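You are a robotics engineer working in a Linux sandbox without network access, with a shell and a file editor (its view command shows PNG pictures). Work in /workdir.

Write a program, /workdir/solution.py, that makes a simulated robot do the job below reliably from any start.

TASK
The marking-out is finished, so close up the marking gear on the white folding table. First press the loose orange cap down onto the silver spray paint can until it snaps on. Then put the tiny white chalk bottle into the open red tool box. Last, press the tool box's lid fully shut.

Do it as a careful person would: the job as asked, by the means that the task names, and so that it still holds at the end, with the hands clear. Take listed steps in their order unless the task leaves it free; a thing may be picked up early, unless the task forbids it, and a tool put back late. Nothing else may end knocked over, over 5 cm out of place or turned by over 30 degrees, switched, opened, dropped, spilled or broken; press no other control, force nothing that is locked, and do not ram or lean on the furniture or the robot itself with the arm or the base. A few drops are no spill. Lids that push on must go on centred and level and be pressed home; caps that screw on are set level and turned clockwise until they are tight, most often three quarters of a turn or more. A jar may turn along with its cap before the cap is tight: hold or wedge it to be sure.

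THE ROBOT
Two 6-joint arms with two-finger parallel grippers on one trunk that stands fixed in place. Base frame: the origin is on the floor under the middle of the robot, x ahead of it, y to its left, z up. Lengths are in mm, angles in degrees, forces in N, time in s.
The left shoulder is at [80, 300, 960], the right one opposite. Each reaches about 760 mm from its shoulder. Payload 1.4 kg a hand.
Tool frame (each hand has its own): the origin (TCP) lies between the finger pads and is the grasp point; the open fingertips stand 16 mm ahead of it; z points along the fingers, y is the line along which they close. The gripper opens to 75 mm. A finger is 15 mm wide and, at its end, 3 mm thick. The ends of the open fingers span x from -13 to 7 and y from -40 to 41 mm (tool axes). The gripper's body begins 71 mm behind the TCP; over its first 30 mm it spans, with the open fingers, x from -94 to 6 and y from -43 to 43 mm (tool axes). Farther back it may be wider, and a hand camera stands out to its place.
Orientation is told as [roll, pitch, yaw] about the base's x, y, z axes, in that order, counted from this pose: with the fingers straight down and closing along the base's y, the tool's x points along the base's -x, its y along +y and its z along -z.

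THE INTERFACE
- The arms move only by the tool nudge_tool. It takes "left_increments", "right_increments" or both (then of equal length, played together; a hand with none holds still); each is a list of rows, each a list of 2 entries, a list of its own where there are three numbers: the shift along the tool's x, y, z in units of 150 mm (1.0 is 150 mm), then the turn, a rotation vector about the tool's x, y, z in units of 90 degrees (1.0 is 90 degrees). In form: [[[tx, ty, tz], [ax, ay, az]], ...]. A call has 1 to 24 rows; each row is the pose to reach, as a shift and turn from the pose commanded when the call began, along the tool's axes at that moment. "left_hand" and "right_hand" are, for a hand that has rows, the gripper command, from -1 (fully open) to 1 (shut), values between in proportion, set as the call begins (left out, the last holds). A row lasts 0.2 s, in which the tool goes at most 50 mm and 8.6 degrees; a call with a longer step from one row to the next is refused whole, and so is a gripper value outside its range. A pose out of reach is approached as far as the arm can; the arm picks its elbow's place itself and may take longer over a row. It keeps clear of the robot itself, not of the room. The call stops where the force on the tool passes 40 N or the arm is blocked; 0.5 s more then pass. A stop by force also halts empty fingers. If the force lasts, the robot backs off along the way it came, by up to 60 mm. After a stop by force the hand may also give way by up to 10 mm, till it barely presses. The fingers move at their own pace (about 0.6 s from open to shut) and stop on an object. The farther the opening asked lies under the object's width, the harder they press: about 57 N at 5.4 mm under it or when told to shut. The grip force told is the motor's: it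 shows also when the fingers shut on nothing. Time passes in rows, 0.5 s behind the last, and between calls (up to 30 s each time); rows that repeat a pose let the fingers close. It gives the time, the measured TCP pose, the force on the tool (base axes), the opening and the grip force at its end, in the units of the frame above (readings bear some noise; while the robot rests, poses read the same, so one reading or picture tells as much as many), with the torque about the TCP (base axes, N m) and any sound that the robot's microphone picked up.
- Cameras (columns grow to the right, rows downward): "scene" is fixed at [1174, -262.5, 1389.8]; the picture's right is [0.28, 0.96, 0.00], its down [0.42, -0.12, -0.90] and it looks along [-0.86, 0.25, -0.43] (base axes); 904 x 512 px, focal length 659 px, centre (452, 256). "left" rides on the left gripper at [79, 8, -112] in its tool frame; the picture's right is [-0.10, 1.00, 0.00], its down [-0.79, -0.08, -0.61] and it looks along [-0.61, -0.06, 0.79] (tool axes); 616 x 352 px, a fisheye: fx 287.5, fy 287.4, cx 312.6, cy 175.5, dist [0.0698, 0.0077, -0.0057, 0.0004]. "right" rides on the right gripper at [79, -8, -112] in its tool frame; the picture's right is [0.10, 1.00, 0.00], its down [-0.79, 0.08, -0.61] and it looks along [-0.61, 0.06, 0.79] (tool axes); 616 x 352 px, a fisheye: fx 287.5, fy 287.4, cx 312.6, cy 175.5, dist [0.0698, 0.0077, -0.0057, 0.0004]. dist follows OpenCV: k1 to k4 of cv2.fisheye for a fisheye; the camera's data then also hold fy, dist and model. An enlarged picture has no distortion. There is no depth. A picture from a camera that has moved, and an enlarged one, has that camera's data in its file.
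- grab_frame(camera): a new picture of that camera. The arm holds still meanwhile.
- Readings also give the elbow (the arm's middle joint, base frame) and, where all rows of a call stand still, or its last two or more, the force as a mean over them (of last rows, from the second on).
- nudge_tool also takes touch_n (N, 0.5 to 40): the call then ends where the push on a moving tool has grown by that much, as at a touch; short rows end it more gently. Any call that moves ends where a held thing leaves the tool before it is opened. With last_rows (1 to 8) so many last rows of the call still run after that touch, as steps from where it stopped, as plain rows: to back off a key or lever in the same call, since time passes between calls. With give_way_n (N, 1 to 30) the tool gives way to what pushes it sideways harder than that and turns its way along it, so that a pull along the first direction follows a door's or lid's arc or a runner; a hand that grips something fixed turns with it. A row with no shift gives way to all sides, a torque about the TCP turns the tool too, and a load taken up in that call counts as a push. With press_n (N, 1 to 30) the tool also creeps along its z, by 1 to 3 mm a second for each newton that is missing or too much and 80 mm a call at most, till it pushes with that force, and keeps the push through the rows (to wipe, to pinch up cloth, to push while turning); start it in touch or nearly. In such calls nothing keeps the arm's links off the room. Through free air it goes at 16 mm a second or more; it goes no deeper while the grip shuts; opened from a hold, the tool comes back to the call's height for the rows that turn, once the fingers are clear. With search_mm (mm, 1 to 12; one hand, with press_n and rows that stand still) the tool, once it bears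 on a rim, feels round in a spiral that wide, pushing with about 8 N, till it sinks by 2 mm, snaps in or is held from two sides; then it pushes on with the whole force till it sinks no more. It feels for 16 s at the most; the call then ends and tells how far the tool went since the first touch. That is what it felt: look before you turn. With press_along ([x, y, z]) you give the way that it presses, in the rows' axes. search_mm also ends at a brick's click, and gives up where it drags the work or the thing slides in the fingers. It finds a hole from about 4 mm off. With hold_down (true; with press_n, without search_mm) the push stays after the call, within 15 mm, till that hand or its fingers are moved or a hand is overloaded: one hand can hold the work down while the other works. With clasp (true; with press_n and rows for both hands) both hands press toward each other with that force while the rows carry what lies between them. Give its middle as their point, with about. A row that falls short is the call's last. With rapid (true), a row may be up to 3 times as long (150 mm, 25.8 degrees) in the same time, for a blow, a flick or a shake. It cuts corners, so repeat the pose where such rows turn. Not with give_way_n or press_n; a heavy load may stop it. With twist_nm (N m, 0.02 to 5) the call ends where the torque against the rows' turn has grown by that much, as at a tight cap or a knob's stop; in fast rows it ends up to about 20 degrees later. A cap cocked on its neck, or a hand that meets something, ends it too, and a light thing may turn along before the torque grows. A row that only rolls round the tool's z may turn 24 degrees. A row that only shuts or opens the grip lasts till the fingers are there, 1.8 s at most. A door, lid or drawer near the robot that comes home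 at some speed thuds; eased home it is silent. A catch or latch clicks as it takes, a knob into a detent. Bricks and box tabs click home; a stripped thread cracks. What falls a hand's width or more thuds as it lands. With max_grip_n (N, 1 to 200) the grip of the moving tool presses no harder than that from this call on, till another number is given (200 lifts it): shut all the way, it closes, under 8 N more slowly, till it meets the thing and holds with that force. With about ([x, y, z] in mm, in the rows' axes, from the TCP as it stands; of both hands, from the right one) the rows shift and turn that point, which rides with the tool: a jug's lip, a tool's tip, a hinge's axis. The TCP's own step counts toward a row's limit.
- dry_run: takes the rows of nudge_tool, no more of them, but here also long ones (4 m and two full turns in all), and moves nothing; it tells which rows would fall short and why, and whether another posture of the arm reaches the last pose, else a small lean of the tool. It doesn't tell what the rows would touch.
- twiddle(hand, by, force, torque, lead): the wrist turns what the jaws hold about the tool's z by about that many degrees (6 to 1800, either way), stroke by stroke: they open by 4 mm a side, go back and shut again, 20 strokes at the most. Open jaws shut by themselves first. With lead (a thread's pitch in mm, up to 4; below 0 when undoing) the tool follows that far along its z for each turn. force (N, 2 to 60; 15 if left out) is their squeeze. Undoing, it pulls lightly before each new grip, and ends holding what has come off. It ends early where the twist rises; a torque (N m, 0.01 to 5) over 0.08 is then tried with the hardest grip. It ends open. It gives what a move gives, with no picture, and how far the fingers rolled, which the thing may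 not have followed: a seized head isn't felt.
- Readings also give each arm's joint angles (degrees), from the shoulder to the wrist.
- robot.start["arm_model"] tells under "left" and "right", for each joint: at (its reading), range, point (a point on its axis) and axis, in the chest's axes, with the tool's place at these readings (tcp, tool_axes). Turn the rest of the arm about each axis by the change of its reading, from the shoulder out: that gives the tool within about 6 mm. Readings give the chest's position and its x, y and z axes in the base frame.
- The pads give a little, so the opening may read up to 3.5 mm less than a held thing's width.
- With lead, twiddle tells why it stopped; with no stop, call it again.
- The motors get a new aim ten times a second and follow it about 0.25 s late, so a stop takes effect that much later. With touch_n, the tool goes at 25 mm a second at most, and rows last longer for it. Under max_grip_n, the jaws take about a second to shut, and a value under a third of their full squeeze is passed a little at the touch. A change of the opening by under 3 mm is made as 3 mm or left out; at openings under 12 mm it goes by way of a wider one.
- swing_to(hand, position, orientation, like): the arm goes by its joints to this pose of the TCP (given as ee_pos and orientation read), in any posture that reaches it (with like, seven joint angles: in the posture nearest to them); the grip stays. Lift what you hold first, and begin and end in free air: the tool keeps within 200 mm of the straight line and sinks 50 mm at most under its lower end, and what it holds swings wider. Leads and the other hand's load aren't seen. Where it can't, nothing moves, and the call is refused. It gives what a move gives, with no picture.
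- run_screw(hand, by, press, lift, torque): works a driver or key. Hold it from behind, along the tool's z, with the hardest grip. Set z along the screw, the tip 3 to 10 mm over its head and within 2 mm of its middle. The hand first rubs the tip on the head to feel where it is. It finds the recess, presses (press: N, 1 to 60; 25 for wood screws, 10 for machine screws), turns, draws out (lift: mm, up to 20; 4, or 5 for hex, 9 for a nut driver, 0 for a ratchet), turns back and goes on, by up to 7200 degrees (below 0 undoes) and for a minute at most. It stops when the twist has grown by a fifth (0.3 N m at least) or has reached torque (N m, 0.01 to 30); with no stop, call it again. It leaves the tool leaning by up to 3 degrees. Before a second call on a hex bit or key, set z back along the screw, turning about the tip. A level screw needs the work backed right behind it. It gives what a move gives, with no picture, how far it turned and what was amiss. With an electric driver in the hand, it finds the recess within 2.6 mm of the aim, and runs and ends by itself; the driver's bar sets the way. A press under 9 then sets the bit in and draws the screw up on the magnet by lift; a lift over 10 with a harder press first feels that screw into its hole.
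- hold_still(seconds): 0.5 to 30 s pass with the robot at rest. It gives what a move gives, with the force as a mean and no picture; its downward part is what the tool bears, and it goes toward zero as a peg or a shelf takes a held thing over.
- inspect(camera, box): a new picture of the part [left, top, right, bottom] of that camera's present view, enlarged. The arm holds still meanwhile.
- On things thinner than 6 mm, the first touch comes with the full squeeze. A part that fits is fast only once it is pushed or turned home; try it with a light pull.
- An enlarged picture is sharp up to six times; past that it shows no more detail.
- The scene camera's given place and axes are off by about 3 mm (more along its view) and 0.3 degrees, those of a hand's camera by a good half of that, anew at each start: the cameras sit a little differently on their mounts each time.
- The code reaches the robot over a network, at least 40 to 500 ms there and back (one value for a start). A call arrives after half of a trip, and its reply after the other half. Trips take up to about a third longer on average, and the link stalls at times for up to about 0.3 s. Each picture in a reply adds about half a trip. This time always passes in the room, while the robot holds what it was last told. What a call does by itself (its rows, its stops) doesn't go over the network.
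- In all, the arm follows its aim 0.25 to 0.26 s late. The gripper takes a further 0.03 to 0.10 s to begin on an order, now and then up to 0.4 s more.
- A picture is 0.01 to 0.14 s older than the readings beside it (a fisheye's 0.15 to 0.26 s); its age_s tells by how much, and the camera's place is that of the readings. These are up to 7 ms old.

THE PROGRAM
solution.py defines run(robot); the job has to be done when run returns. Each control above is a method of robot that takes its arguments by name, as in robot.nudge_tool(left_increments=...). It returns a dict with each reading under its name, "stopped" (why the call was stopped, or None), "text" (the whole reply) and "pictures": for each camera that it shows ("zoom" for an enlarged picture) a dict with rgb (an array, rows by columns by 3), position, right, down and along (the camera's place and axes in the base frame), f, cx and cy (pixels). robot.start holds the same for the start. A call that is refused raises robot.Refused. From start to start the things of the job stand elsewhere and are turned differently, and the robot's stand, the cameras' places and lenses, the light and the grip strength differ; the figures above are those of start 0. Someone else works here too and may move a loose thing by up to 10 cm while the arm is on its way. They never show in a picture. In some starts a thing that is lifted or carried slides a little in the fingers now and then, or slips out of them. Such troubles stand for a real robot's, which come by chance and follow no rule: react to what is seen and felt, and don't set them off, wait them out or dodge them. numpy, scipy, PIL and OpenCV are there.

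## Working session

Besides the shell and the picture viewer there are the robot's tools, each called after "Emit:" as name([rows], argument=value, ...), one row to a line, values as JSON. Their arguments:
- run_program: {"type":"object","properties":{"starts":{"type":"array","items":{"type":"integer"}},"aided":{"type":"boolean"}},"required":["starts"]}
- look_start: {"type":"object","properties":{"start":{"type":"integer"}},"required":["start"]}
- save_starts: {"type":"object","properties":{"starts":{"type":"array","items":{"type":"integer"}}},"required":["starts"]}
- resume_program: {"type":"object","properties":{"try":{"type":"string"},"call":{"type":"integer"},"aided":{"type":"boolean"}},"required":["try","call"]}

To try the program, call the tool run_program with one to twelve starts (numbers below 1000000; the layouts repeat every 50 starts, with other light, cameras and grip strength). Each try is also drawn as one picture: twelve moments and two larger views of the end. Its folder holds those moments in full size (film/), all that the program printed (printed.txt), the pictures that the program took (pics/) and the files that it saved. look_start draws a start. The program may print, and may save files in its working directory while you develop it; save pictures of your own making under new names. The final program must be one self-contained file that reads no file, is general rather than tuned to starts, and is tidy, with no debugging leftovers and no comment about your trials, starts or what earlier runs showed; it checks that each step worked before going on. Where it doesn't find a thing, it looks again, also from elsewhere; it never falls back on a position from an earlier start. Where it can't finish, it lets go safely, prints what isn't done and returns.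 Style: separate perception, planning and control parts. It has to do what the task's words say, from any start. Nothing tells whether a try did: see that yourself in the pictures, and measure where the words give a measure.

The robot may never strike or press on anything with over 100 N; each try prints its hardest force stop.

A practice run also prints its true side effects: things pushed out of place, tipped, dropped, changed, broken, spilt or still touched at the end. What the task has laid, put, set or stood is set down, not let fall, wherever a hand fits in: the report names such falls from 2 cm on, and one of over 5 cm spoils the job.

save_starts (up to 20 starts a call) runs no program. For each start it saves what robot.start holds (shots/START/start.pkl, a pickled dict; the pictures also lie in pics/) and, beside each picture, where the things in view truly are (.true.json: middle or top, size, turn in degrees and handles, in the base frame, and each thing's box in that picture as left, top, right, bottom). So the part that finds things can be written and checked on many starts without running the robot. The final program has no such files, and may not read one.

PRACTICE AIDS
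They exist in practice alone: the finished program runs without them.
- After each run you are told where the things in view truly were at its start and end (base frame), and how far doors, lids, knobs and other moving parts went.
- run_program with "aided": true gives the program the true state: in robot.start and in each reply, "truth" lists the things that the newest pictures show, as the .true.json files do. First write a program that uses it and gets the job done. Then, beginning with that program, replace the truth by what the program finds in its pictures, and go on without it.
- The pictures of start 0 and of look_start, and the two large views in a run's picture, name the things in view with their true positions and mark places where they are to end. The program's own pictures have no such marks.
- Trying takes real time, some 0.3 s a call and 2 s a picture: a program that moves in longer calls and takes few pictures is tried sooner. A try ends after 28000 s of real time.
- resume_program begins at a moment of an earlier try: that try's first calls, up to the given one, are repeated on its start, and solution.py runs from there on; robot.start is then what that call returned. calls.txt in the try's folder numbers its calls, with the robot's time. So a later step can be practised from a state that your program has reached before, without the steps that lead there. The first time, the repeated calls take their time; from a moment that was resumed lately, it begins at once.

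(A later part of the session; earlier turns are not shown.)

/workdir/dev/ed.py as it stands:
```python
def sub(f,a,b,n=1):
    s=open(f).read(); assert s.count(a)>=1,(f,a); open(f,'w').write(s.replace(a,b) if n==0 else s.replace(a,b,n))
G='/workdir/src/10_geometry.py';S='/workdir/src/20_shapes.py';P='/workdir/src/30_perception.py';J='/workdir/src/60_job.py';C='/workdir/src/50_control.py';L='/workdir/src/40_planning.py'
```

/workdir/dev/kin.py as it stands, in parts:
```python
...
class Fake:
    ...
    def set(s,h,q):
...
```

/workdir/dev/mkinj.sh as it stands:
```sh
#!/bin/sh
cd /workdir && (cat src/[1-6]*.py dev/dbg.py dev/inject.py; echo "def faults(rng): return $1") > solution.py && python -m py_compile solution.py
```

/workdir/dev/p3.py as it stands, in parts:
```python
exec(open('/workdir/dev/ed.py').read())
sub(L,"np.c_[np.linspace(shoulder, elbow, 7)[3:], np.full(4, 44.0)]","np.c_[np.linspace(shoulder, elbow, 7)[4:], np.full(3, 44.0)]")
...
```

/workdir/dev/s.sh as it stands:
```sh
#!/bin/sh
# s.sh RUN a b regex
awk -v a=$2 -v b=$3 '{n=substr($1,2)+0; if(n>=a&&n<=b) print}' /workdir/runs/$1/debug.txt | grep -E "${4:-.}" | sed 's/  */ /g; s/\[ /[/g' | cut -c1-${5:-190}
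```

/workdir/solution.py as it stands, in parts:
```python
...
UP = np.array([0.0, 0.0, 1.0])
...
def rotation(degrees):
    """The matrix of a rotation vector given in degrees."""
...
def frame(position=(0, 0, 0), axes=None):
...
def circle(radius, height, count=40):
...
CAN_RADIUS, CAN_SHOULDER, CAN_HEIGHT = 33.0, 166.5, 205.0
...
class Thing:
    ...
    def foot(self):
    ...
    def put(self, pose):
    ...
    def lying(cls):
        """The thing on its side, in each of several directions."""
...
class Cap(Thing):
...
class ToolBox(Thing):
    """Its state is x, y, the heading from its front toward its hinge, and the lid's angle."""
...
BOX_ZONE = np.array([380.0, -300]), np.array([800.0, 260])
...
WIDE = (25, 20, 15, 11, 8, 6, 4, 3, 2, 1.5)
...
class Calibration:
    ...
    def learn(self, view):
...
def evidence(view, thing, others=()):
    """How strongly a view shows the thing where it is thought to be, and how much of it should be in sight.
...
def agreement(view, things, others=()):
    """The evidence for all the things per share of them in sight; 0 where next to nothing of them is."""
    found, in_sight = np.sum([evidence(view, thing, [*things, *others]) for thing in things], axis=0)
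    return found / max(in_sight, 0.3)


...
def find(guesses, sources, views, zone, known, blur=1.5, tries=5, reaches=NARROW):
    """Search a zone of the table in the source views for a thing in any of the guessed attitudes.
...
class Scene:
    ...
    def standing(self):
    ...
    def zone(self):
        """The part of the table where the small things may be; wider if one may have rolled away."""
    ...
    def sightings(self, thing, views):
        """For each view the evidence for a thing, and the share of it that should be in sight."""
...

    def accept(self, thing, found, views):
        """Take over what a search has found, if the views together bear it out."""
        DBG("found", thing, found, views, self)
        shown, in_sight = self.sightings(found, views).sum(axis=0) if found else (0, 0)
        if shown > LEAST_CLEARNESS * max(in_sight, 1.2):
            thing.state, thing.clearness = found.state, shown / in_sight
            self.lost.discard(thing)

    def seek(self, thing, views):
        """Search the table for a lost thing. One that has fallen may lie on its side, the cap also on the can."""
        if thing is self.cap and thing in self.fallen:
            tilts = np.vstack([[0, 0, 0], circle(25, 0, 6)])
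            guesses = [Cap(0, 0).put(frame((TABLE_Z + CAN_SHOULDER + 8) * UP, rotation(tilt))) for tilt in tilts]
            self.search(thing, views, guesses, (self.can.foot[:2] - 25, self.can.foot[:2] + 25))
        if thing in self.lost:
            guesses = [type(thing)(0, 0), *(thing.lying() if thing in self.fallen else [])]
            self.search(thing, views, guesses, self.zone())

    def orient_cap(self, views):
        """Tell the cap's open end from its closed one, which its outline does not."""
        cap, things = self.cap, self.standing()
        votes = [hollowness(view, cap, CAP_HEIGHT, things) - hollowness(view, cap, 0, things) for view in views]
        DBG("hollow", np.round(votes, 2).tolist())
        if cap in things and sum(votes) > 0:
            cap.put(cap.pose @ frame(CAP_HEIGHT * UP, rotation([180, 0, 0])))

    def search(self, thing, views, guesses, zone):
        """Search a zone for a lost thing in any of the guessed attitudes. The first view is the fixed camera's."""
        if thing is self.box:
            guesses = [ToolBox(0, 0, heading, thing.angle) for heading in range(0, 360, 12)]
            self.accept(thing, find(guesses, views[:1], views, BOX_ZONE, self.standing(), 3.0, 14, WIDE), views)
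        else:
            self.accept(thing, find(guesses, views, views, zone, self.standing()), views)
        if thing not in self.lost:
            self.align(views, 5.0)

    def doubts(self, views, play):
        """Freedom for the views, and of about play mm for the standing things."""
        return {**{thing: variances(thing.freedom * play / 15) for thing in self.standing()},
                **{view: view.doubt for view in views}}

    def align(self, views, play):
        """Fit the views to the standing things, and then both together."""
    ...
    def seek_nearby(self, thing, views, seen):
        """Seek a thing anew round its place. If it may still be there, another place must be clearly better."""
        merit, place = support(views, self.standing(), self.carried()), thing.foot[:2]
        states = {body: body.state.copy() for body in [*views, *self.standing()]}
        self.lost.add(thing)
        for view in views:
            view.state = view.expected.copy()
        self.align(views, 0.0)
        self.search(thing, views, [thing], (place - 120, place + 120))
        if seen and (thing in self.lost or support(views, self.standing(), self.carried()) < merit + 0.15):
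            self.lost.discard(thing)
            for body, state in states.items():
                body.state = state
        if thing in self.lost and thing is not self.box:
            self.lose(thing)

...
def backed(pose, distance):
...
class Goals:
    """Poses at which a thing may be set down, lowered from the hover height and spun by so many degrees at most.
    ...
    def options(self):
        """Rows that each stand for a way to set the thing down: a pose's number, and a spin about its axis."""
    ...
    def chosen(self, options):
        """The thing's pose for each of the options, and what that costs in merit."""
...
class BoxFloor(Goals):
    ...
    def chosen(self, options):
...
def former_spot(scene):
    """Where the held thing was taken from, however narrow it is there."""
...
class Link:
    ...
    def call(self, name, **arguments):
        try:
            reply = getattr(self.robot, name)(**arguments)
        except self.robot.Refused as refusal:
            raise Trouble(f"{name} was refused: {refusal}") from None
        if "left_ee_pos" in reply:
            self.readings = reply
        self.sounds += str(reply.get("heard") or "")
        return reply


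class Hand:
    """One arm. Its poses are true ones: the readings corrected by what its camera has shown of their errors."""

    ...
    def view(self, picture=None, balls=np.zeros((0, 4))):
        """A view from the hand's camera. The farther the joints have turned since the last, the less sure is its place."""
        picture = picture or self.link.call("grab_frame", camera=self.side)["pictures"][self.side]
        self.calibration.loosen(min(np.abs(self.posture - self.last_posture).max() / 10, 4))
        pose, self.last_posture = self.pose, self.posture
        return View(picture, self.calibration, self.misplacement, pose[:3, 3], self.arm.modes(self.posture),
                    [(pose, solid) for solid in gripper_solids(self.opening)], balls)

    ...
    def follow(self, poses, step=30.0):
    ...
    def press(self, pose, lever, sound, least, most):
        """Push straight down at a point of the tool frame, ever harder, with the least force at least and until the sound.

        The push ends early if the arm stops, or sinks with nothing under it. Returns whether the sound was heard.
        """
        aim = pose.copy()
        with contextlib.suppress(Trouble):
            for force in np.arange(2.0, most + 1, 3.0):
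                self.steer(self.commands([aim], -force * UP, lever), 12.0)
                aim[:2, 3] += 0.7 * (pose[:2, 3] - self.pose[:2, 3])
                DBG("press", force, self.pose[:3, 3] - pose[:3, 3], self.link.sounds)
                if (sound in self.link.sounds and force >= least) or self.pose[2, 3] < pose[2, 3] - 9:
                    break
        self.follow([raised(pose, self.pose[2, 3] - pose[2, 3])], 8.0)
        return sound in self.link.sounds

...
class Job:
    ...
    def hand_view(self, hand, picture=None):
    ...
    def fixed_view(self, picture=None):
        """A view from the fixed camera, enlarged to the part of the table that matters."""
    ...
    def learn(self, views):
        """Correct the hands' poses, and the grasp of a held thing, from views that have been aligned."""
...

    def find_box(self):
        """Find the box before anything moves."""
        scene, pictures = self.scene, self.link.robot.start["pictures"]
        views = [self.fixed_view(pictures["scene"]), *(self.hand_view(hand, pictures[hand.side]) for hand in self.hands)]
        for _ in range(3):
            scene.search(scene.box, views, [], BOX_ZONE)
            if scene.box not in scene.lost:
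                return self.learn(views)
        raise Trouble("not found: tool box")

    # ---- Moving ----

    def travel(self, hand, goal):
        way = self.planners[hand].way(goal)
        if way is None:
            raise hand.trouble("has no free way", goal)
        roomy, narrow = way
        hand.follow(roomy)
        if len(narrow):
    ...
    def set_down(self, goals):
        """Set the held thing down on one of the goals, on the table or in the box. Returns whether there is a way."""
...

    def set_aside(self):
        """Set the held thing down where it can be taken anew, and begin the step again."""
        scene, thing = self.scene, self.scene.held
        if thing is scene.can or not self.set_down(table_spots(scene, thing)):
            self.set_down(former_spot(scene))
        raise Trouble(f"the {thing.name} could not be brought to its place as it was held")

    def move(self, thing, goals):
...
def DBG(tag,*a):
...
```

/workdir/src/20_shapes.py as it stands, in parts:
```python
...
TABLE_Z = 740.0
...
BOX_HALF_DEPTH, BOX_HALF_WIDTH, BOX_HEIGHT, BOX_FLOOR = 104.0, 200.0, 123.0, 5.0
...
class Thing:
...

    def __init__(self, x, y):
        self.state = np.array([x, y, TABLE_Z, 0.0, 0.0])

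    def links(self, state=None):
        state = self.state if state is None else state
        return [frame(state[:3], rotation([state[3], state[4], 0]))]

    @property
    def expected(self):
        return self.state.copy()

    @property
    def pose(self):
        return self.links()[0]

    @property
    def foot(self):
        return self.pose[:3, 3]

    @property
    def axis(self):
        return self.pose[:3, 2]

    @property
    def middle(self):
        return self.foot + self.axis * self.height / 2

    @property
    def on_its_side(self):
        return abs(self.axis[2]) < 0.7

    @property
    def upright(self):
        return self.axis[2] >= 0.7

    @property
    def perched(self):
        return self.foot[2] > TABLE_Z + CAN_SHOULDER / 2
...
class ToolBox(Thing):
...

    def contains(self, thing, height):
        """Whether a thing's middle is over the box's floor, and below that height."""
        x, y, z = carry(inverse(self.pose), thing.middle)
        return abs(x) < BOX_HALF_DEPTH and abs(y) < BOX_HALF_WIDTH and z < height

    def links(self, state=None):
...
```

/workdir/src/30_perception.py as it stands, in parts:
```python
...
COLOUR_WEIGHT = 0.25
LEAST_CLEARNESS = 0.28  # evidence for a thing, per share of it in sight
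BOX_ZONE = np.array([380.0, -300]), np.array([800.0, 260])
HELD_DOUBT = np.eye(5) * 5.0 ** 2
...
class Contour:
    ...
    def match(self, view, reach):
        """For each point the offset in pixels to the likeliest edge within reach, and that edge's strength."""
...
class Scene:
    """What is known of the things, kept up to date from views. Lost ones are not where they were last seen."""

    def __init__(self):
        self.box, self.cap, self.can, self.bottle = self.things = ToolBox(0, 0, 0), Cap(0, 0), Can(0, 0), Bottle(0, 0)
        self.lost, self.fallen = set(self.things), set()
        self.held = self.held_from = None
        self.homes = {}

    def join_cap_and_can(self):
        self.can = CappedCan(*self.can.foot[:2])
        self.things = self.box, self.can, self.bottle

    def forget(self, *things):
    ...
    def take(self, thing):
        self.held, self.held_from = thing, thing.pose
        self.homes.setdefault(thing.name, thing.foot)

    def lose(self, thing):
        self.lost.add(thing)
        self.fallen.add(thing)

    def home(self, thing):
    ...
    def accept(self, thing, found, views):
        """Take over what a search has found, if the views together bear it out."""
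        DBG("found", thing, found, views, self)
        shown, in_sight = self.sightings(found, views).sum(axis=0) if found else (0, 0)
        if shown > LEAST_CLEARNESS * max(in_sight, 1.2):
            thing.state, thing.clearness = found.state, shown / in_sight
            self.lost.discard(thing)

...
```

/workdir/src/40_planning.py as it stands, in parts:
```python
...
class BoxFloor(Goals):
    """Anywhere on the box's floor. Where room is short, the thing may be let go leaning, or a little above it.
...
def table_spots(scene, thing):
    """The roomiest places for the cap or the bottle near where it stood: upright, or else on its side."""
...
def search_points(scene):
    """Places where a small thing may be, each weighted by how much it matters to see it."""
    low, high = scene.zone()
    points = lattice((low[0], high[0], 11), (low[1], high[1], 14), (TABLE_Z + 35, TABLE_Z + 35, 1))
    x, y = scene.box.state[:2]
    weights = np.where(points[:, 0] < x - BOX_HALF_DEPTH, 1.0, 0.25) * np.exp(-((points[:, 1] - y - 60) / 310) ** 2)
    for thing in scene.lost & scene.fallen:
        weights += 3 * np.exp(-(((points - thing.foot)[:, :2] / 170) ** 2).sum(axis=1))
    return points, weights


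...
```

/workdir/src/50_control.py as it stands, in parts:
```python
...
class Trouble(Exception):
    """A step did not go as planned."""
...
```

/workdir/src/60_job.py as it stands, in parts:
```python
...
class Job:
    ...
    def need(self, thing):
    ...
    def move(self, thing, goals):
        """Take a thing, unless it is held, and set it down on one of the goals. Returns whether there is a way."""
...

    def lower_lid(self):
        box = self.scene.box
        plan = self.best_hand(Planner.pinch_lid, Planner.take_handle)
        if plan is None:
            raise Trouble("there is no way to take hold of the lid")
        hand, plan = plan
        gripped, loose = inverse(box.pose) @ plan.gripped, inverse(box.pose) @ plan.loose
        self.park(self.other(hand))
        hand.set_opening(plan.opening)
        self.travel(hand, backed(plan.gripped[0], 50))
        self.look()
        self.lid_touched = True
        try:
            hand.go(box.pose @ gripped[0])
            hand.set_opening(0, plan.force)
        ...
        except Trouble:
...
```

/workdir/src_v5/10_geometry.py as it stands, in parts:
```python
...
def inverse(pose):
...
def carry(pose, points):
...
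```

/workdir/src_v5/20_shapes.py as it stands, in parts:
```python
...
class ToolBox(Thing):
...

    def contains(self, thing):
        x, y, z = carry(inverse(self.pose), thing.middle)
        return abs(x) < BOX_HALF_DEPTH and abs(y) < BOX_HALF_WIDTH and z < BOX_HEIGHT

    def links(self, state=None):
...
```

```bash
cd /workdir && python - <<'E'
exec(open('/workdir/dev/ed.py').read())
sub(S,'''    def contains(self, thing, height):
        """Whether a thing's middle is over the box's floor, and below that height."""
        x, y, z = carry(inverse(self.pose), thing.middle)
        return abs(x) < BOX_HALF_DEPTH and abs(y) < BOX_HALF_WIDTH and z < height
''','''    def contains(self, thing):
        x, y, _ = carry(inverse(self.pose), thing.middle)
        return abs(x) < BOX_HALF_DEPTH and abs(y) < BOX_HALF_WIDTH
''')
sub(P,'''    """What is known of the things, kept up to date from views. Lost ones are not where they were last seen."""
''','''    """What is known of the things, kept up to date from views.

    Lost ones are not where they were last seen. Of those that may have fallen it is kept from what height.
    """
''')
sub(P,"set(self.things), set()","set(self.things), {}")
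sub(P,"        self.fallen.add(thing)\n","        self.fallen[thing] = thing.middle[2] - TABLE_Z\n")
sub(P,'''        self.homes.setdefault(thing.name, thing.foot)
''','''        self.homes.setdefault(thing.name, thing.foot)
        self.fallen.pop(thing, None)
''')
sub(L,"scene.lost & scene.fallen","scene.lost.intersection(scene.fallen)")
a=open(J).read()
i=a.index("    @property\n    def bottle_stowed"); j=a.index("    def lower_lid")
a=a[:i]+'''    @property
    def bottle_stowed(self):
        return self.scene.held is not self.scene.bottle and self.scene.box.contains(self.scene.bottle)

    def stow_bottle(self):
        """Set the bottle down in the box: once more if it has fallen in, and by way of a roomier place if need be."""
        scene = self.scene
        box, bottle = scene.box, scene.bottle
        if self.bottle_stowed and scene.fallen.get(bottle, 0) > 70:
            scene.fallen[bottle] = 0
            self.need(bottle)
            self.move(bottle, BoxFloor(box, bottle, 30))
        if not self.bottle_stowed:
            self.need(bottle)
            if not self.move(bottle, BoxFloor(box, bottle, 30)):
                self.move(bottle, table_spots(scene, bottle))
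                if not any(self.move(bottle, BoxFloor(box, bottle, most_fall)) for most_fall in (30, 44)):
                    raise Trouble("there is no way to bring the bottle into the box")
        if not self.bottle_stowed:
            raise Trouble("the bottle is not in the box")
        scene.forget(bottle)

'''+a[j:]
open(J,'w').write(a)
E
grep -n "fallen" src/*.py; dev/mkinj.sh "[('slip','bottle',0.8)]"
```

```text
src/30_perception.py:384:    Lost ones are not where they were last seen. Of those that may have fallen it is kept from what height.
src/30_perception.py:389:        self.lost, self.fallen = set(self.things), {}
src/30_perception.py:404:        self.fallen.pop(thing, None)
src/30_perception.py:408:        self.fallen[thing] = thing.middle[2] - TABLE_Z
src/30_perception.py:423:        side = BOX_HALF_WIDTH + 200 * bool(self.fallen)
src/30_perception.py:439:        """Search the table for a lost thing. One that has fallen may lie on its side, the cap also on the can."""
src/30_perception.py:440:        if thing is self.cap and thing in self.fallen:
src/30_perception.py:445:            guesses = [type(thing)(0, 0), *(thing.lying() if thing in self.fallen else [])]
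src/40_planning.py:618:    for thing in scene.lost.intersection(scene.fallen):
src/60_job.py:312:        """Set the bottle down in the box: once more if it has fallen in, and by way of a roomier place if need be."""
src/60_job.py:315:        if self.bottle_stowed and scene.fallen.get(bottle, 0) > 70:
src/60_job.py:316:            scene.fallen[bottle] = 0
```

Emit:
run_program(starts=[8,11,28,29], aided=true)

```text
start 8: the program ran to its end; ended at 292 s after 138 calls; force stops 0; side effects: chalk bottle was dropped, not set down; chalk bottle was let fall 27 cm into its place; picture: runs/034_start8/film.png
truly, at the start (base frame, mm): marking paint can middle [399.0, 24.0, 842.0], turned 145.0 degrees; chalk bottle middle [376.0, -139.0, 777.0], turned 122.0 degrees; tool box middle [580.0, 10.0, 801.0], turned -90.0 degrees; tool box lid middle [755.0, 10.0, 957.0], turned to 105.0 degrees (shut 0.0, open 105.0); delivery note middle [470.0, 390.0, 740.0], its own corners [[396.0, 231.0, 740.0], [602.0, 275.0, 740.0], [544.0, 549.0, 740.0], [338.0, 505.0, 740.0]], 100% lying open; marking paint cap middle [310.0, 150.0, 768.0], turned 0.0 degrees; white screw carton middle [522.0, -465.0, 875.0], turned -4.0 degrees; travel mug lid middle [650.0, 515.0, 938.0], turned 0.0 degrees; travel mug middle [650.0, 515.0, 833.0], turned 0.0 degrees
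truly, at the end (base frame, mm): marking paint can middle [399.0, 24.0, 842.0], turned 145.0 degrees; tool box middle [579.0, 8.0, 801.0], turned -90.0 degrees; tool box lid middle [578.0, 8.0, 907.0], turned to -0.0 degrees (shut 0.0, open 105.0); marking paint cap middle [399.0, 24.0, 933.0], turned 15.0 degrees; white screw carton middle [522.0, -465.0, 875.0], turned -4.0 degrees; delivery note middle [470.0, 390.0, 740.0], its own corners [[396.0, 231.0, 740.0], [602.0, 275.0, 740.0], [544.0, 549.0, 740.0], [338.0, 505.0, 740.0]], 100% lying open; travel mug lid middle [650.0, 515.0, 938.0], turned 0.0 degrees
truly, parts that move: tool box lid turns from 0 (shut) to 105 (open) degrees: 105 at the start, -0 to 105 on the way, -0 at the end; site radio volume dial turns from 0 (shut) to 120 (open) degrees: 0 at the start, 0 to 0 on the way, 0 at the end; site radio tuning dial turns from 0 (shut) to 180 (open) degrees: 0 at the start, 0 to 0 on the way, 0 at the end; orange carton back flap turns from 0 (shut) to 200 (open) degrees: 118 at the start, 118 to 118 on the way, 118 at the end
faults [('slip', 'bottle', 0.8)]
INJECTED slip of bottle at [ 603.  -87. 1003.] call 79
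stow_bottle: the left hand was stopped: the held thing left the tool
shut_lid: the left hand was stopped: stopped in row 17 (left hand): the held thing left the tool; the commanded pose is now the measured one

start 11: the program ran to its end; ended at 374 s after 145 calls; force stops 0; side effects: chalk bottle was dropped, not set down; chalk bottle was let fall 14 cm into its place; picture: runs/034_start11/film.png
truly, at the start (base frame, mm): marking paint can middle [405.0, 75.0, 842.0], turned 22.0 degrees; chalk bottle middle [370.0, -79.0, 777.0], turned -36.0 degrees; tool box middle [580.0, 10.0, 801.0], turned -90.0 degrees; tool box lid middle [755.0, 10.0, 957.0], turned to 105.0 degrees (shut 0.0, open 105.0); delivery note middle [470.0, 390.0, 740.0], its own corners [[396.0, 231.0, 740.0], [602.0, 275.0, 740.0], [544.0, 549.0, 740.0], [338.0, 505.0, 740.0]], 100% lying open; marking paint cap middle [310.0, 150.0, 768.0], turned 0.0 degrees; white screw carton middle [522.0, -465.0, 875.0], turned -4.0 degrees; travel mug lid middle [650.0, 515.0, 938.0], turned 0.0 degrees; travel mug middle [650.0, 515.0, 833.0], turned 0.0 degrees
truly, at the end (base frame, mm): marking paint can middle [405.0, 75.0, 842.0], turned 22.0 degrees; tool box middle [580.0, 10.0, 801.0], turned -90.0 degrees; tool box lid middle [578.0, 10.0, 907.0], turned to -0.0 degrees (shut 0.0, open 105.0); marking paint cap middle [405.0, 75.0, 933.0], turned 15.0 degrees; white screw carton middle [522.0, -465.0, 875.0], turned -4.0 degrees; delivery note middle [470.0, 390.0, 740.0], its own corners [[396.0, 231.0, 740.0], [602.0, 275.0, 740.0], [544.0, 549.0, 740.0], [338.0, 505.0, 740.0]], 100% lying open
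truly, parts that move: tool box lid turns from 0 (shut) to 105 (open) degrees: 105 at the start, -0 to 105 on the way, -0 at the end; site radio volume dial turns from 0 (shut) to 120 (open) degrees: 0 at the start, 0 to 0 on the way, 0 at the end; site radio tuning dial turns from 0 (shut) to 180 (open) degrees: 0 at the start, 0 to 0 on the way, 0 at the end; orange carton back flap turns from 0 (shut) to 200 (open) degrees: 118 at the start, 118 to 118 on the way, 118 at the end
faults [('slip', 'bottle', 0.8)]
INJECTED slip of bottle at [579. -40. 880.] call 74
stow_bottle: the left hand was stopped: the held thing left the tool

start 28: the program ran to its end; ended at 367 s after 147 calls; force stops 0; side effects: chalk bottle was dropped, not set down; chalk bottle was let fall 16 cm into its place; picture: runs/034_start28/film.png
truly, at the start (base frame, mm): marking paint can middle [408.0, 98.0, 842.0], turned -131.0 degrees; chalk bottle middle [381.0, -108.0, 777.0], turned 75.0 degrees; tool box middle [580.0, -40.0, 801.0], turned -90.0 degrees; tool box lid middle [755.0, -40.0, 957.0], turned to 105.0 degrees (shut 0.0, open 105.0); delivery note middle [470.0, 340.0, 740.0], its own corners [[396.0, 181.0, 740.0], [602.0, 225.0, 740.0], [544.0, 499.0, 740.0], [338.0, 455.0, 740.0]], 100% lying open; marking paint cap middle [310.0, 100.0, 768.0], turned 0.0 degrees; travel mug lid middle [650.0, 465.0, 938.0], turned 0.0 degrees; travel mug middle [650.0, 465.0, 833.0], turned 0.0 degrees; white screw carton middle [522.0, -515.0, 875.0], turned -4.0 degrees
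truly, at the end (base frame, mm): marking paint can middle [408.0, 98.0, 842.0], turned -131.0 degrees; tool box middle [569.0, -40.0, 801.0], turned -93.0 degrees; tool box lid middle [568.0, -40.0, 907.0], turned to -0.0 degrees (shut 0.0, open 105.0); marking paint cap middle [408.0, 98.0, 933.0], turned -45.0 degrees; delivery note middle [470.0, 340.0, 740.0], its own corners [[396.0, 181.0, 740.0], [602.0, 225.0, 740.0], [544.0, 499.0, 740.0], [338.0, 455.0, 740.0]], 100% lying open; white screw carton middle [522.0, -515.0, 875.0], turned -4.0 degrees; travel mug lid middle [650.0, 465.0, 938.0], turned 0.0 degrees
truly, parts that move: tool box lid turns from 0 (shut) to 105 (open) degrees: 105 at the start, -0 to 105 on the way, -0 at the end; site radio volume dial turns from 0 (shut) to 120 (open) degrees: 0 at the start, 0 to 0 on the way, 0 at the end; orange carton back flap turns from 0 (shut) to 200 (open) degrees: 118 at the start, 118 to 118 on the way, 118 at the end; site radio tuning dial turns from 0 (shut) to 180 (open) degrees: 0 at the start, 0 to 0 on the way, 0 at the end
faults [('slip', 'bottle', 0.8)]
INJECTED slip of bottle at [558.  24. 894.] call 81
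stow_bottle: the right hand was stopped: the held thing left the tool

start 29: the program ran to its end; ended at 376 s after 191 calls; force stops 0; side effects: chalk bottle was dropped, not set down; chalk bottle was let fall 10 cm into its place; picture: runs/034_start29/film.png
truly, at the start (base frame, mm): marking paint can middle [399.0, 44.0, 842.0], turned -163.0 degrees; chalk bottle middle [358.0, -39.0, 777.0], turned 14.0 degrees; tool box middle [598.0, -76.0, 801.0], turned -92.0 degrees; tool box lid middle [773.0, -81.0, 957.0], turned to 105.0 degrees (shut 0.0, open 105.0); delivery note middle [470.0, 290.0, 740.0], its own corners [[396.0, 131.0, 740.0], [602.0, 175.0, 740.0], [544.0, 449.0, 740.0], [338.0, 405.0, 740.0]], 100% lying open; travel mug lid middle [650.0, 415.0, 938.0], turned 0.0 degrees; marking paint cap middle [310.0, 50.0, 768.0], turned 0.0 degrees; travel mug middle [650.0, 415.0, 833.0], turned 0.0 degrees; white screw carton middle [522.0, -565.0, 875.0], turned -4.0 degrees; folding plan table middle [628.0, 617.0, 370.0], turned 0.0 degrees
truly, at the end (base frame, mm): marking paint can middle [399.0, 44.0, 842.0], turned -162.0 degrees; tool box middle [597.0, -75.0, 801.0], turned -92.0 degrees; tool box lid middle [596.0, -75.0, 907.0], turned to -0.0 degrees (shut 0.0, open 105.0); marking paint cap middle [399.0, 44.0, 933.0], turned -44.0 degrees; delivery note middle [470.0, 290.0, 740.0], its own corners [[396.0, 131.0, 740.0], [602.0, 175.0, 740.0], [544.0, 449.0, 740.0], [338.0, 405.0, 740.0]], 100% lying open; white screw carton middle [522.0, -565.0, 875.0], turned -4.0 degrees; travel mug lid middle [650.0, 415.0, 938.0], turned 0.0 degrees
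truly, parts that move: tool box lid turns from 0 (shut) to 105 (open) degrees: 105 at the start, -0 to 105 on the way, -0 at the end; site radio volume dial turns from 0 (shut) to 120 (open) degrees: 0 at the start, 0 to 0 on the way, 0 at the end; site radio tuning dial turns from 0 (shut) to 180 (open) degrees: 0 at the start, 0 to 0 on the way, 0 at the end; orange carton back flap turns from 0 (shut) to 200 (open) degrees: 118 at the start, 118 to 118 on the way, 118 at the end
faults [('slip', 'bottle', 0.8)]
INJECTED slip of bottle at [599. -58. 877.] call 90
stow_bottle: the right hand was stopped: the held thing left the tool
```

```bash
cd /workdir; for r in "8 78" "11 73" "28 80" "29 89"; do set -- $r; echo "== $1"; dev/s.sh 034_start$1 $2 $(($2+75)) "found|plan.*Grip|place|grip|EVENT" 150 | head -16; done; grep -n "fallen.get" -A4 solution.py
```

```text
== 8
[78 93s] EVENT thud None
[78 93s] grip left_hand -0.12 42.1 0.1 [614.1, -74.0, 1015.1]
[79 93s] grip left_hand 1.0 0.4 0.0 [613.4, -73.8, 1013.5]
[89 148s] found bottle [655.5 -71. 757. -38. -79.5] err [-6.3 -7.9 -2.8] 0.00(0.0) 0.00(0.0) 0.71(0.8)
[89 149s] plan left [-200.0] Grip(height=36, shallow=9, opening=55, force=15, back=44, up=0) None
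[89 149s] plan right [-200.0] Grip(height=36, shallow=9, opening=55, force=15, back=44, up=0) None
[91 151s] grip left_hand -0.07 40.3 0.1 [206.1, 150.4, 1010.3]
[99 153s] grip left_hand 1.0 5.4 6.2 [724.7, 208.8, 1016.1]
[104 156s] EVENT None stopped in row 17 (left hand): the held thing left the tool; the commanded pose is now the measured one
[105 156s] grip left_hand -0.07 40.0 0.1 [563.2, 208.7, 976.0]
[110 159s] EVENT click None
[118 162s] grip right_hand 1.0 0.0 0.0 [217.6, -133.2, 1002.4]
== 11
[73 90s] EVENT thud None
[73 90s] grip left_hand -0.12 42.0 0.0 [581.2, -58.9, 910.1]
[74 90s] grip left_hand 1.0 0.2 0.1 [580.5, -57.7, 902.8]
[84 152s] found bottle [638.8 -199.5 740. 0. 0. ] err [55.8 -69.5 16.5] 0.00(0.0) 0.00(0.0) 0.26(0.7)
[90 201s] found bottle [442.3 62.1 757. 90.7 15.7] err [-134.3 155.2 -5.3] 0.00(0.0) 0.27(0.2) 0.14(0.9)
[97 251s] found bottle [574.7 -89.4 757. 86.6 12.4] err [-2.9 3.6 -2.4] 0.52(0.1) 0.00(0.0) 0.68(1.0)
[97 253s] plan left [-200.0] Grip(height=36, shallow=9, opening=55, force=15, back=44, up=0) None
[97 253s] plan right [-200.0] Grip(height=36, shallow=9, opening=55, force=15, back=44, up=0) None
[99 254s] grip left_hand -0.07 40.3 0.1 [203.7, 209.9, 1008.8]
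[108 256s] grip left_hand 1.0 5.3 7.1 [716.8, 206.9, 1041.0]
[114 259s] grip left_hand 0.33 25.1 0.3 [548.6, 207.5, 1000.0]
[115 259s] EVENT click None
[123 261s] grip right_hand 1.0 0.2 0.1 [263.0, -323.1, 1055.6]
== 28
[80 94s] EVENT thud None
[80 94s] grip right_hand -0.12 41.8 0.0 [565.4, 51.0, 917.8]
[81 94s] grip right_hand 1.0 0.0 0.2 [566.9, 51.9, 918.4]
[91 162s] found bottle [483.6 -291.9 757. -1.9 -95.5] err [-129.7 -268.2 -7.6] 0.00(0.0) 0.31(0.9) 0.22(0.5)
[96 222s] found bottle [365.3 -308.5 757. 87.6 -17.2] err [-217.9 -322.3 -3.5] 0.00(0.0) 0.33(1.0) 0.00(0.0)
[102 268s] found bottle [548.7 2.1 757. 76.1 42.3] err [-9.1 -7.7 -2.1] 0.00(0.0) 0.59(0.9) 0.63(0.8)
[102 269s] plan left [-200.0] Grip(height=36, shallow=9, opening=55, force=15, back=44, up=0) None
[102 269s] plan right [-200.0] Grip(height=36, shallow=9, opening=55, force=15, back=44, up=0) None
[104 269s] grip right_hand -0.07 40.1 0.2 [423.0, -117.5, 1013.1]
[113 271s] grip right_hand 1.0 5.4 6.2 [723.4, -238.5, 1043.6]
[119 274s] grip right_hand 0.33 24.5 0.1 [558.1, -238.4, 1003.8]
[122 274s] EVENT click None
[126 275s] grip right_hand 1.0 0.0 32.4 [436.5, -228.6, 1020.6]
== 29
[89 100s] EVENT thud None
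[89 100s] grip right_hand -0.11 41.8 0.0 [608.8, -42.2, 888.4]
[90 100s] grip right_hand 1.0 0.0 0.0 [608.6, -42.6, 887.1]
[100 168s] found bottle [609. -17.8 757. -84.6 25.2] err [-7.3 0.2 -2.8] 0.35(0.1) 0.62(0.7) 0.51(0.4)
[100 170s] plan left [-200.0] Grip(height=36, shallow=9, opening=55, force=15, back=44, up=0) None
[100 170s] plan right [9.8] Grip(height=36, shallow=9, opening=55, force=15, back=44, up=0) [617.1 9.8 763.6] z[0.23, 0.75, -0.62]
[102 170s] grip right_hand -0.47 55.2 0.1 [491.3, -222.5, 1011.0]
[118 174s] grip right_hand 1.0 33.0 14.5 [619.3, 16.1, 774.6]
[122 176s] place 21.1 [[1. -0.2 0.2 608.1]
[143 184s] grip right_hand -0.47 55.0 0.1 [620.5, -33.0, 787.9]
[148 187s] grip right_hand -0.07 40.0 0.0 [609.6, -69.0, 798.0]
[155 189s] grip right_hand 1.0 5.6 5.9 [736.3, -277.1, 1030.2]
[161 191s] grip right_hand 0.33 25.2 0.6 [575.5, -273.9, 990.7]
[162 191s] EVENT click None
2052:        if self.bottle_stowed and scene.fallen.get(bottle, 0) > 70:
2053-            scene.fallen[bottle] = 0
2054-            self.need(bottle)
2055-            self.move(bottle, BoxFloor(box, bottle, 30))
2056-        if not self.bottle_stowed:
```

```bash
cd /workdir && cat > dev/x8.py <<'E'
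import re,glob,collections,numpy as np
R=collections.defaultdict(list)
for f in sorted(glob.glob('/workdir/runs/02[4-9]*/debug.txt')+glob.glob('/workdir/runs/03*/debug.txt')):
    for l in open(f):
        m=re.match(r'\[(\d+) \S+ found (tool box|cap|can|bottle) .* err \[([^\]]*)\]',l)
        if not m: continue
        ev=np.array(re.findall(r'(-?[\d.]+)\(([\d.]+)\)',l),float); err=np.linalg.norm(np.array(m[3].split(),float))
        R[m[2],bool(err<32)].append((round(float((ev[:,0]*ev[:,1]).sum()/max(ev[:,1].sum(),1.2)),2),f.split('/')[-2][:3]+':'+f.split('/')[-2][9:]+':'+m[1]))
for k,r in sorted(R.items()): print(k,len(r),sorted(r,reverse=not k[1])[:7])
E
python dev/x8.py
```

```text
('bottle', False) 7 [(0.28, '034:28:96'), (0.28, '034:28:91'), (0.2, '028:23:146'), (0.15, '034:11:90'), (0.15, '034:11:84'), (0.15, '030:27:7'), (0.0, '027:2:69')]
('bottle', True) 62 [(0.39, '024:1:7'), (0.39, '029:24:110'), (0.39, '029:24:8'), (0.41, '027:17:87'), (0.41, '031:102:9'), (0.42, '033:8:76'), (0.44, '029:24:123')]
('can', False) 13 [(0.19, '025:9:169'), (0.18, '025:9:114'), (0.17, '025:9:120'), (0.13, '025:9:148'), (0.13, '025:9:135'), (0.12, '025:9:175'), (0.12, '025:9:107')]
('can', True) 53 [(0.3, '030:52:335'), (0.32, '032:15:62'), (0.41, '030:9:228'), (0.43, '030:52:270'), (0.46, '027:17:8'), (0.48, '032:6:14'), (0.5, '027:9:9')]
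('cap', False) 13 [(0.14, '029:21:43'), (0.14, '028:20:156'), (0.11, '028:20:171'), (0.07, '029:24:46'), (0.06, '028:20:163'), (0.04, '032:15:36'), (0.04, '028:20:150')]
('cap', True) 65 [(0.76, '032:5:50'), (0.85, '032:10:8'), (0.88, '024:16:9'), (0.88, '027:19:9'), (0.89, '033:11:9'), (0.89, '034:11:8'), (0.92, '024:7:9')]
('tool box', True) 46 [(0.5, '025:9:0'), (0.5, '026:9:0'), (0.5, '027:9:0'), (0.5, '030:9:0'), (0.51, '031:59:0'), (0.55, '032:3:0'), (0.59, '030:52:0')]
```

```bash
cd /workdir && python - <<'E'
exec(open('/workdir/dev/ed.py').read())
sub(P,'''    """What is known of the things, kept up to date from views.

    Lost ones are not where they were last seen. Of those that may have fallen it is kept from what height.
    """
''','''    """What is known of the things, kept up to date from views. Lost ones are not where they were last seen."""
''')
sub(P,"set(self.things), {}","set(self.things), set()")
sub(P,"        self.fallen[thing] = thing.middle[2] - TABLE_Z\n","        self.fallen.add(thing)\n")
sub(P,"        self.fallen.pop(thing, None)\n","        self.fallen.discard(thing)\n")
sub(L,"scene.lost.intersection(scene.fallen)","scene.lost & scene.fallen")
sub(P,"LEAST_CLEARNESS = 0.28  # evidence for a thing, per share of it in sight\n","LEAST_CLEARNESS, CLEAR_FIND = 0.28, 0.33  # evidence per share of a thing in sight: to keep it, to take it as found\n")
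sub(P,"if shown > LEAST_CLEARNESS * max(in_sight, 1.2):","if shown > CLEAR_FIND * max(in_sight, 1.2):")
a=open(J).read()
i=a.index("    def stow_bottle"); j=a.index("    def lower_lid")
a=a[:i]+'''    def stow_bottle(self):
        """Set the bottle down in the box, by way of a roomier place if need be."""
        scene = self.scene
        box, bottle = scene.box, scene.bottle
        try:
            self.need(bottle)
        except Trouble:
            if not self.bottle_stowed:
                raise
            print("The bottle left the fingers over the box and is nowhere in sight: it is taken to lie behind a wall.")
        if not self.bottle_stowed and not self.move(bottle, BoxFloor(box, bottle, 30)):
            self.move(bottle, table_spots(scene, bottle))
            if not any(self.move(bottle, BoxFloor(box, bottle, most_fall)) for most_fall in (30, 44)):
                raise Trouble("there is no way to bring the bottle into the box")
        if not self.bottle_stowed:
            raise Trouble("the bottle is not in the box")
        scene.forget(bottle)

'''+a[j:]
open(J,'w').write(a)
E
cp -r src src_v6; export OMP_NUM_THREADS=1 OPENBLAS_NUM_THREADS=1; (timeout 560 python dev/kin.py 0 1 3 4 5 6 7 8 10 11 12 13 14 15 > /tmp/a.txt 2>&1 & timeout 560 python dev/kin.py 16 17 18 19 20 21 22 23 24 25 26 27 28 29 > /tmp/b.txt 2>&1; wait); cat /tmp/a.txt /tmp/b.txt | sed 's/\/h38//g; s/\/h42//g' | cut -c1-230
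```

```text
0 19s rows 307 l20 r19 P34(z166,t0) l24 r30 P30(z5,t0) l-231 r34 l34 r37 []
1 14s rows 335 l18 r26 P26(z166,t0) l23 r21 P24(z5,t0) l-238 r29 l36 r36 []
3 12s rows 295 l33 r32 P32(z166,t0) l26 r32 P31(z5,t0) l20 r31 l36 r38 []
4 13s rows 304 l31 r31 P31(z166,t0) l22 r27 P28(z5,t0) l-230 r34 l34 r37 []
5 12s rows 345 l23 r26 P28(z166,t0) l32 r31 P32(z5,t0) l18 r33 l36 r37 []
6 10s rows 290 l30 r31 P32(z166,t0) l28 r30 P30(z5,t0) l22 r31 l36 r38 []
7 11s rows 287 l18 r21 P33(z166,t0) l26 r28 P25(z5,t0) l30 r32 l34 r36 []
8 11s rows 298 l33 r33 P33(z166,t0) l28 r28 P27(z5,t0) l34 r34 l35 r36 []
10 10s rows 290 l33 r31 P33(z166,t0) l26 r33 P32(z5,t0) l-252 r30 l35 r38 []
11 12s rows 318 l34 r32 P32(z166,t0) l28 r28 P27(z5,t0) l34 r34 l35 r36 []
12 9s rows 284 l29 r29 P30(z166,t0) l25 r32 P32(z5,t0) l-233 r31 l36 r38 []
13 11s rows 321 l32 r32 P32(z166,t0) l32 r31 P33(z5,t0) l32 r33 l35 r37 []
14 19s rows 312 l19 r28 P28(z166,t0) l19 r29 P28(z5,t0) l-228 r33 l32 r37 []
15 9s rows 300 l25 r26 P29(z166,t0) l22 r28 P30(z5,t0) l-238 r30 l35 r38 []
16 18s rows 284 l32 r33 P32(z166,t0) l20 r28 P27(z5,t0) l23 r32 l32 r36 []
17 10s rows 293 l28 r32 P31(z166,t0) l21 r29 P29(z5,t0) l28 r32 l34 r37 []
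18 15s rows 278 l32 r33 P33(z166,t0) l21 r28 P23(z5,t0) l30 r32 l33 r36 []
19 13s rows 326 l32 r28 P34(z166,t0) l29 r28 P28(z5,t0) l-253 r34 l35 r36 []
20 10s rows 276 l25 r25 P32(z166,t0) l23 r31 P31(z5,t0) l21 r32 l34 r38 []
21 13s rows 334 l32 r34 P34(z166,t0) l24 r28 P28(z5,t0) l33 r31 l34 r36 []
22 14s rows 316 l18 r-200 P29(z166,t0) l24 r25 P31(z5,t0) l26 r31 l36 r38 []
23 9s rows 352 l22 r23 P28(z166,t0) l28 r25 P27(z5,t0) l-232 r31 l36 r38 []
24 9s rows 307 l28 r31 P32(z166,t0) l26 r27 P31(z5,t0) l29 r31 l36 r38 []
25 14s rows 307 l32 r17 P33(z166,t0) l-200 r20 P24(z5,t0) l-278 r30 l33 r36 []
26 16s rows 300 l33 r31 P30(z166,t0) l22 r30 P30(z5,t0) l32 r33 l34 r37 []
27 12s rows 286 l30 r30 P30(z166,t0) l21 r29 P29(z5,t0) l-239 r33 l36 r37 []
28 17s rows 301 l20 r29 P28(z166,t0) l24 r30 P30(z5,t0) l-229 r34 l34 r37 []
29 18s rows 294 l16 r20 P29(z166,t0) l21 r29 P28(z5,t0) l27 r33 l33 r36 []
```

```bash
cd /workdir && python - <<'E'
exec(open('/workdir/dev/ed.py').read())
a=open(P).read()
i=a.index("    def accept(self"); j=a.index("    def orient_cap")
a=a[:i]+'''    def accept(self, thing, found, views):
        """Take over what a search has found, if the views together bear it out."""
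        DBG("found", thing, found, views, self)
        shown, in_sight = self.sightings(found, views).sum(axis=0) if found else (0, 0)
        if shown > CLEAR_FIND * max(in_sight, 1.2):
            thing.state, thing.clearness = found.state, shown / in_sight
            self.lost.discard(thing)
            self.align(views, 5.0)

    def search(self, thing, views, guesses, zone):
        """Search a zone for a lost thing in any of the guessed attitudes."""
        self.accept(thing, find(guesses, views, views, zone, self.standing()), views)

    def seek_box(self, views):
        """Search the first view, which is the fixed camera's, for the box in any heading."""
        guesses = [ToolBox(0, 0, heading, self.box.angle) for heading in range(0, 360, 12)]
        self.accept(self.box, find(guesses, views[:1], views, BOX_ZONE, self.standing(), 3.0, 14, WIDE), views)

    def seek(self, thing, views):
        """Search the table for a lost thing. One that has fallen may lie on its side, the cap also on the can."""
        if thing is self.box:
            self.seek_box(views)
            return
        if thing is self.cap and thing in self.fallen:
            tilts = np.vstack([[0, 0, 0], circle(25, 0, 6)])
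            guesses = [Cap(0, 0).put(frame((TABLE_Z + CAN_SHOULDER + 8) * UP, rotation(tilt))) for tilt in tilts]
            self.search(thing, views, guesses, (self.can.foot[:2] - 25, self.can.foot[:2] + 25))
        if thing in self.lost:
            guesses = [type(thing)(0, 0), *(thing.lying() if thing in self.fallen else [])]
            self.search(thing, views, guesses, self.zone())

'''+a[j:]
i=a.index("    def search(self, thing, views, guesses, zone):\n        \"\"\"Search a zone for a lost thing in any of the guessed attitudes. The first"); j=a.index("    def doubts(self")
a=a[:i]+a[j:]
open(P,'w').write(a)
sub(P,'''        self.search(thing, views, [thing], (place - 120, place + 120))
''','''        if thing is self.box:
            self.seek_box(views)
        else:
            self.search(thing, views, [thing], (place - 120, place + 120))
''')
sub(P,'''    found, in_sight = np.sum([evidence(view, thing, [*things, *others]) for thing in things], axis=0)
''','''    found, in_sight = np.sum([(0, 0), *(evidence(view, thing, [*things, *others]) for thing in things)], axis=0)
''')
a=open(J).read()
i=a.index("    def find_box"); j=a.index("    # ---- Moving")
a=a[:i]+'''    def find_box(self):
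        """Find the box before the arms go anywhere. For another look the hands only draw back a little."""
        scene, pictures = self.scene, self.link.robot.start["pictures"]
        for _ in range(4):
            views = [self.fixed_view(pictures["scene"]),
                     *(self.hand_view(hand, pictures[hand.side]) for hand in self.hands)]
            scene.seek_box(views)
            if scene.box not in scene.lost:
                self.learn(views)
                return
            for hand in self.hands:
                hand.follow([backed(hand.pose, 30)], 10.0)
            pictures = {camera: self.link.picture(camera) for camera in ("scene", "left", "right")}
        raise Trouble("not found: tool box")

'''+a[j:]
open(J,'w').write(a)
sub(C,'''        self.sounds += str(reply.get("heard") or "")
        return reply
''','''        self.sounds += str(reply.get("heard") or "")
        return reply

    def picture(self, camera):
        return self.call("grab_frame", camera=camera)["pictures"][camera]
''')
sub(C,'''picture or self.link.call("grab_frame", camera=self.side)["pictures"][self.side]''','picture or self.link.picture(self.side)')
sub(J,'''        with contextlib.suppress(Trouble):
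            if self.scene.held is not None:
                self.set_down(former_spot(self.scene))
        for hand in self.hands:
''','''        for _ in range(3):
            with contextlib.suppress(Trouble):
                if self.scene.held is not None:
                    self.put_back()
        for hand in self.hands:
''')
sub(J,'''    def set_aside(self):
        """Set the held thing down where it can be taken anew, and begin the step again."""
        scene, thing = self.scene, self.scene.held
        if thing is scene.can or not self.set_down(table_spots(scene, thing)):
            self.set_down(former_spot(scene))
        raise Trouble(f"the {thing.name} could not be brought to its place as it was held")
''','''    def put_back(self):
        """Set the held thing down on the table where it can be taken anew."""
        scene, thing = self.scene, self.scene.held
        if thing is scene.can or not self.set_down(table_spots(scene, thing)):
            self.set_down(former_spot(scene))

    def set_aside(self):
        """Put the held thing back, and begin the step again."""
        name = self.scene.held.name
        self.put_back()
        raise Trouble(f"the {name} could not be brought to its place as it was held")
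''')
E
cat > mkfinal.sh <<'E'
#!/bin/sh
cd /workdir && cat src/[1-6]*.py | grep -v '^ *DBG(' > solution.py && python -m py_compile solution.py
E
chmod +x mkfinal.sh; ./mkfinal.sh; awk 'length>120{print FNR": "length": "$0}' solution.py; python -m pyflakes solution.py; python - <<'E'
import re,ast,collections
s=open('/workdir/solution.py').read(); t=ast.parse(s)
names=collections.Counter(re.findall(r'[A-Za-z_]\w*',s))
for n in ast.walk(t):
    if isinstance(n,(ast.FunctionDef,ast.ClassDef)) and names[n.name]<2: print('unused',n.name)
    if isinstance(n,ast.Name) and isinstance(n.ctx,ast.Store) and names[n.id]<2: print('unused var',n.id)
    if isinstance(n,ast.Attribute) and isinstance(n.ctx,ast.Store) and names[n.attr]<2: print('unused attr',n.attr)
    if isinstance(n,ast.alias) and names[n.name]<2: print('unused import',n.name)
    if isinstance(n,ast.FunctionDef):
        used={x.id for x in ast.walk(n) if isinstance(x,ast.Name) and isinstance(x.ctx,ast.Load)}
        for x in ast.walk(n):
            if isinstance(x,ast.Name) and isinstance(x.ctx,ast.Store) and x.id not in used and x.id!='_': print('unused local',n.name,x.id)
        for a in n.args.args:
            if a.arg not in used and a.arg not in('self','cls'): print('unused arg',n.name,a.arg)
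import sys; sys.path.insert(0,'/workdir'); import solution as S, numpy as np
g=S.Goals([],spin=10); o=g.options(); print(o.shape, g.chosen(o)[0].shape)
E
```

```text
933: 122:         adjust(views, [*self.standing(), self.held], {self.held: HELD_DOUBT, **self.doubts(views, 3.0)}, reaches=WIDE[2:])
987: 121:         arm.home, arm.points, arm.tool = self.home - errors[:6], self.points + errors[6:], shifted(self.tool, errors[6:])
1043: 123:         return np.minimum((postures - self.limits[:, 0]) * [1, 1, 0.4, 1, 1, 1], self.limits[:, 1] - postures).min(axis=-1)
1209: 126:         options = np.vstack([best, np.repeat(best, 10, axis=0) + random.normal(0, share * play, (10 * len(best), len(play)))])
1340: 122:         merits = self.rated([space] * 5, tracks, min(space.gaps(self.hand.posture)[0] - 2, 15)) - 2 * np.arange(len(ends))
1387: 121:         leans = np.array([lean for lean, grasp in grasps.items() if thing.skin(inverse(grasp))[:, 2].min() > -JAW_DEPTH])
1671: 123:         """A view from the hand's camera. The farther the joints have turned since the last, the less sure is its place."""
1718: 123:         """Push straight down at a point of the tool frame, ever harder, with the least force at least and until the sound.
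1773: 121:         return View(picture, self.fixed, frame(shift) @ turned_about(place, turn), place + shift, np.eye(6), balls=balls)
2020: 122:         """Centre the held cap over the can and press it down. If it does not snap, leave it seated for the fingertips."""
2134: 121:         """After a trouble: note a thing that has left the fingers, let go of a cap that is fast on the can, and look."""
unused import numpy
unused __len__
(0, 2) (0, 4, 4)
python3.13: No module named pyflakes
```

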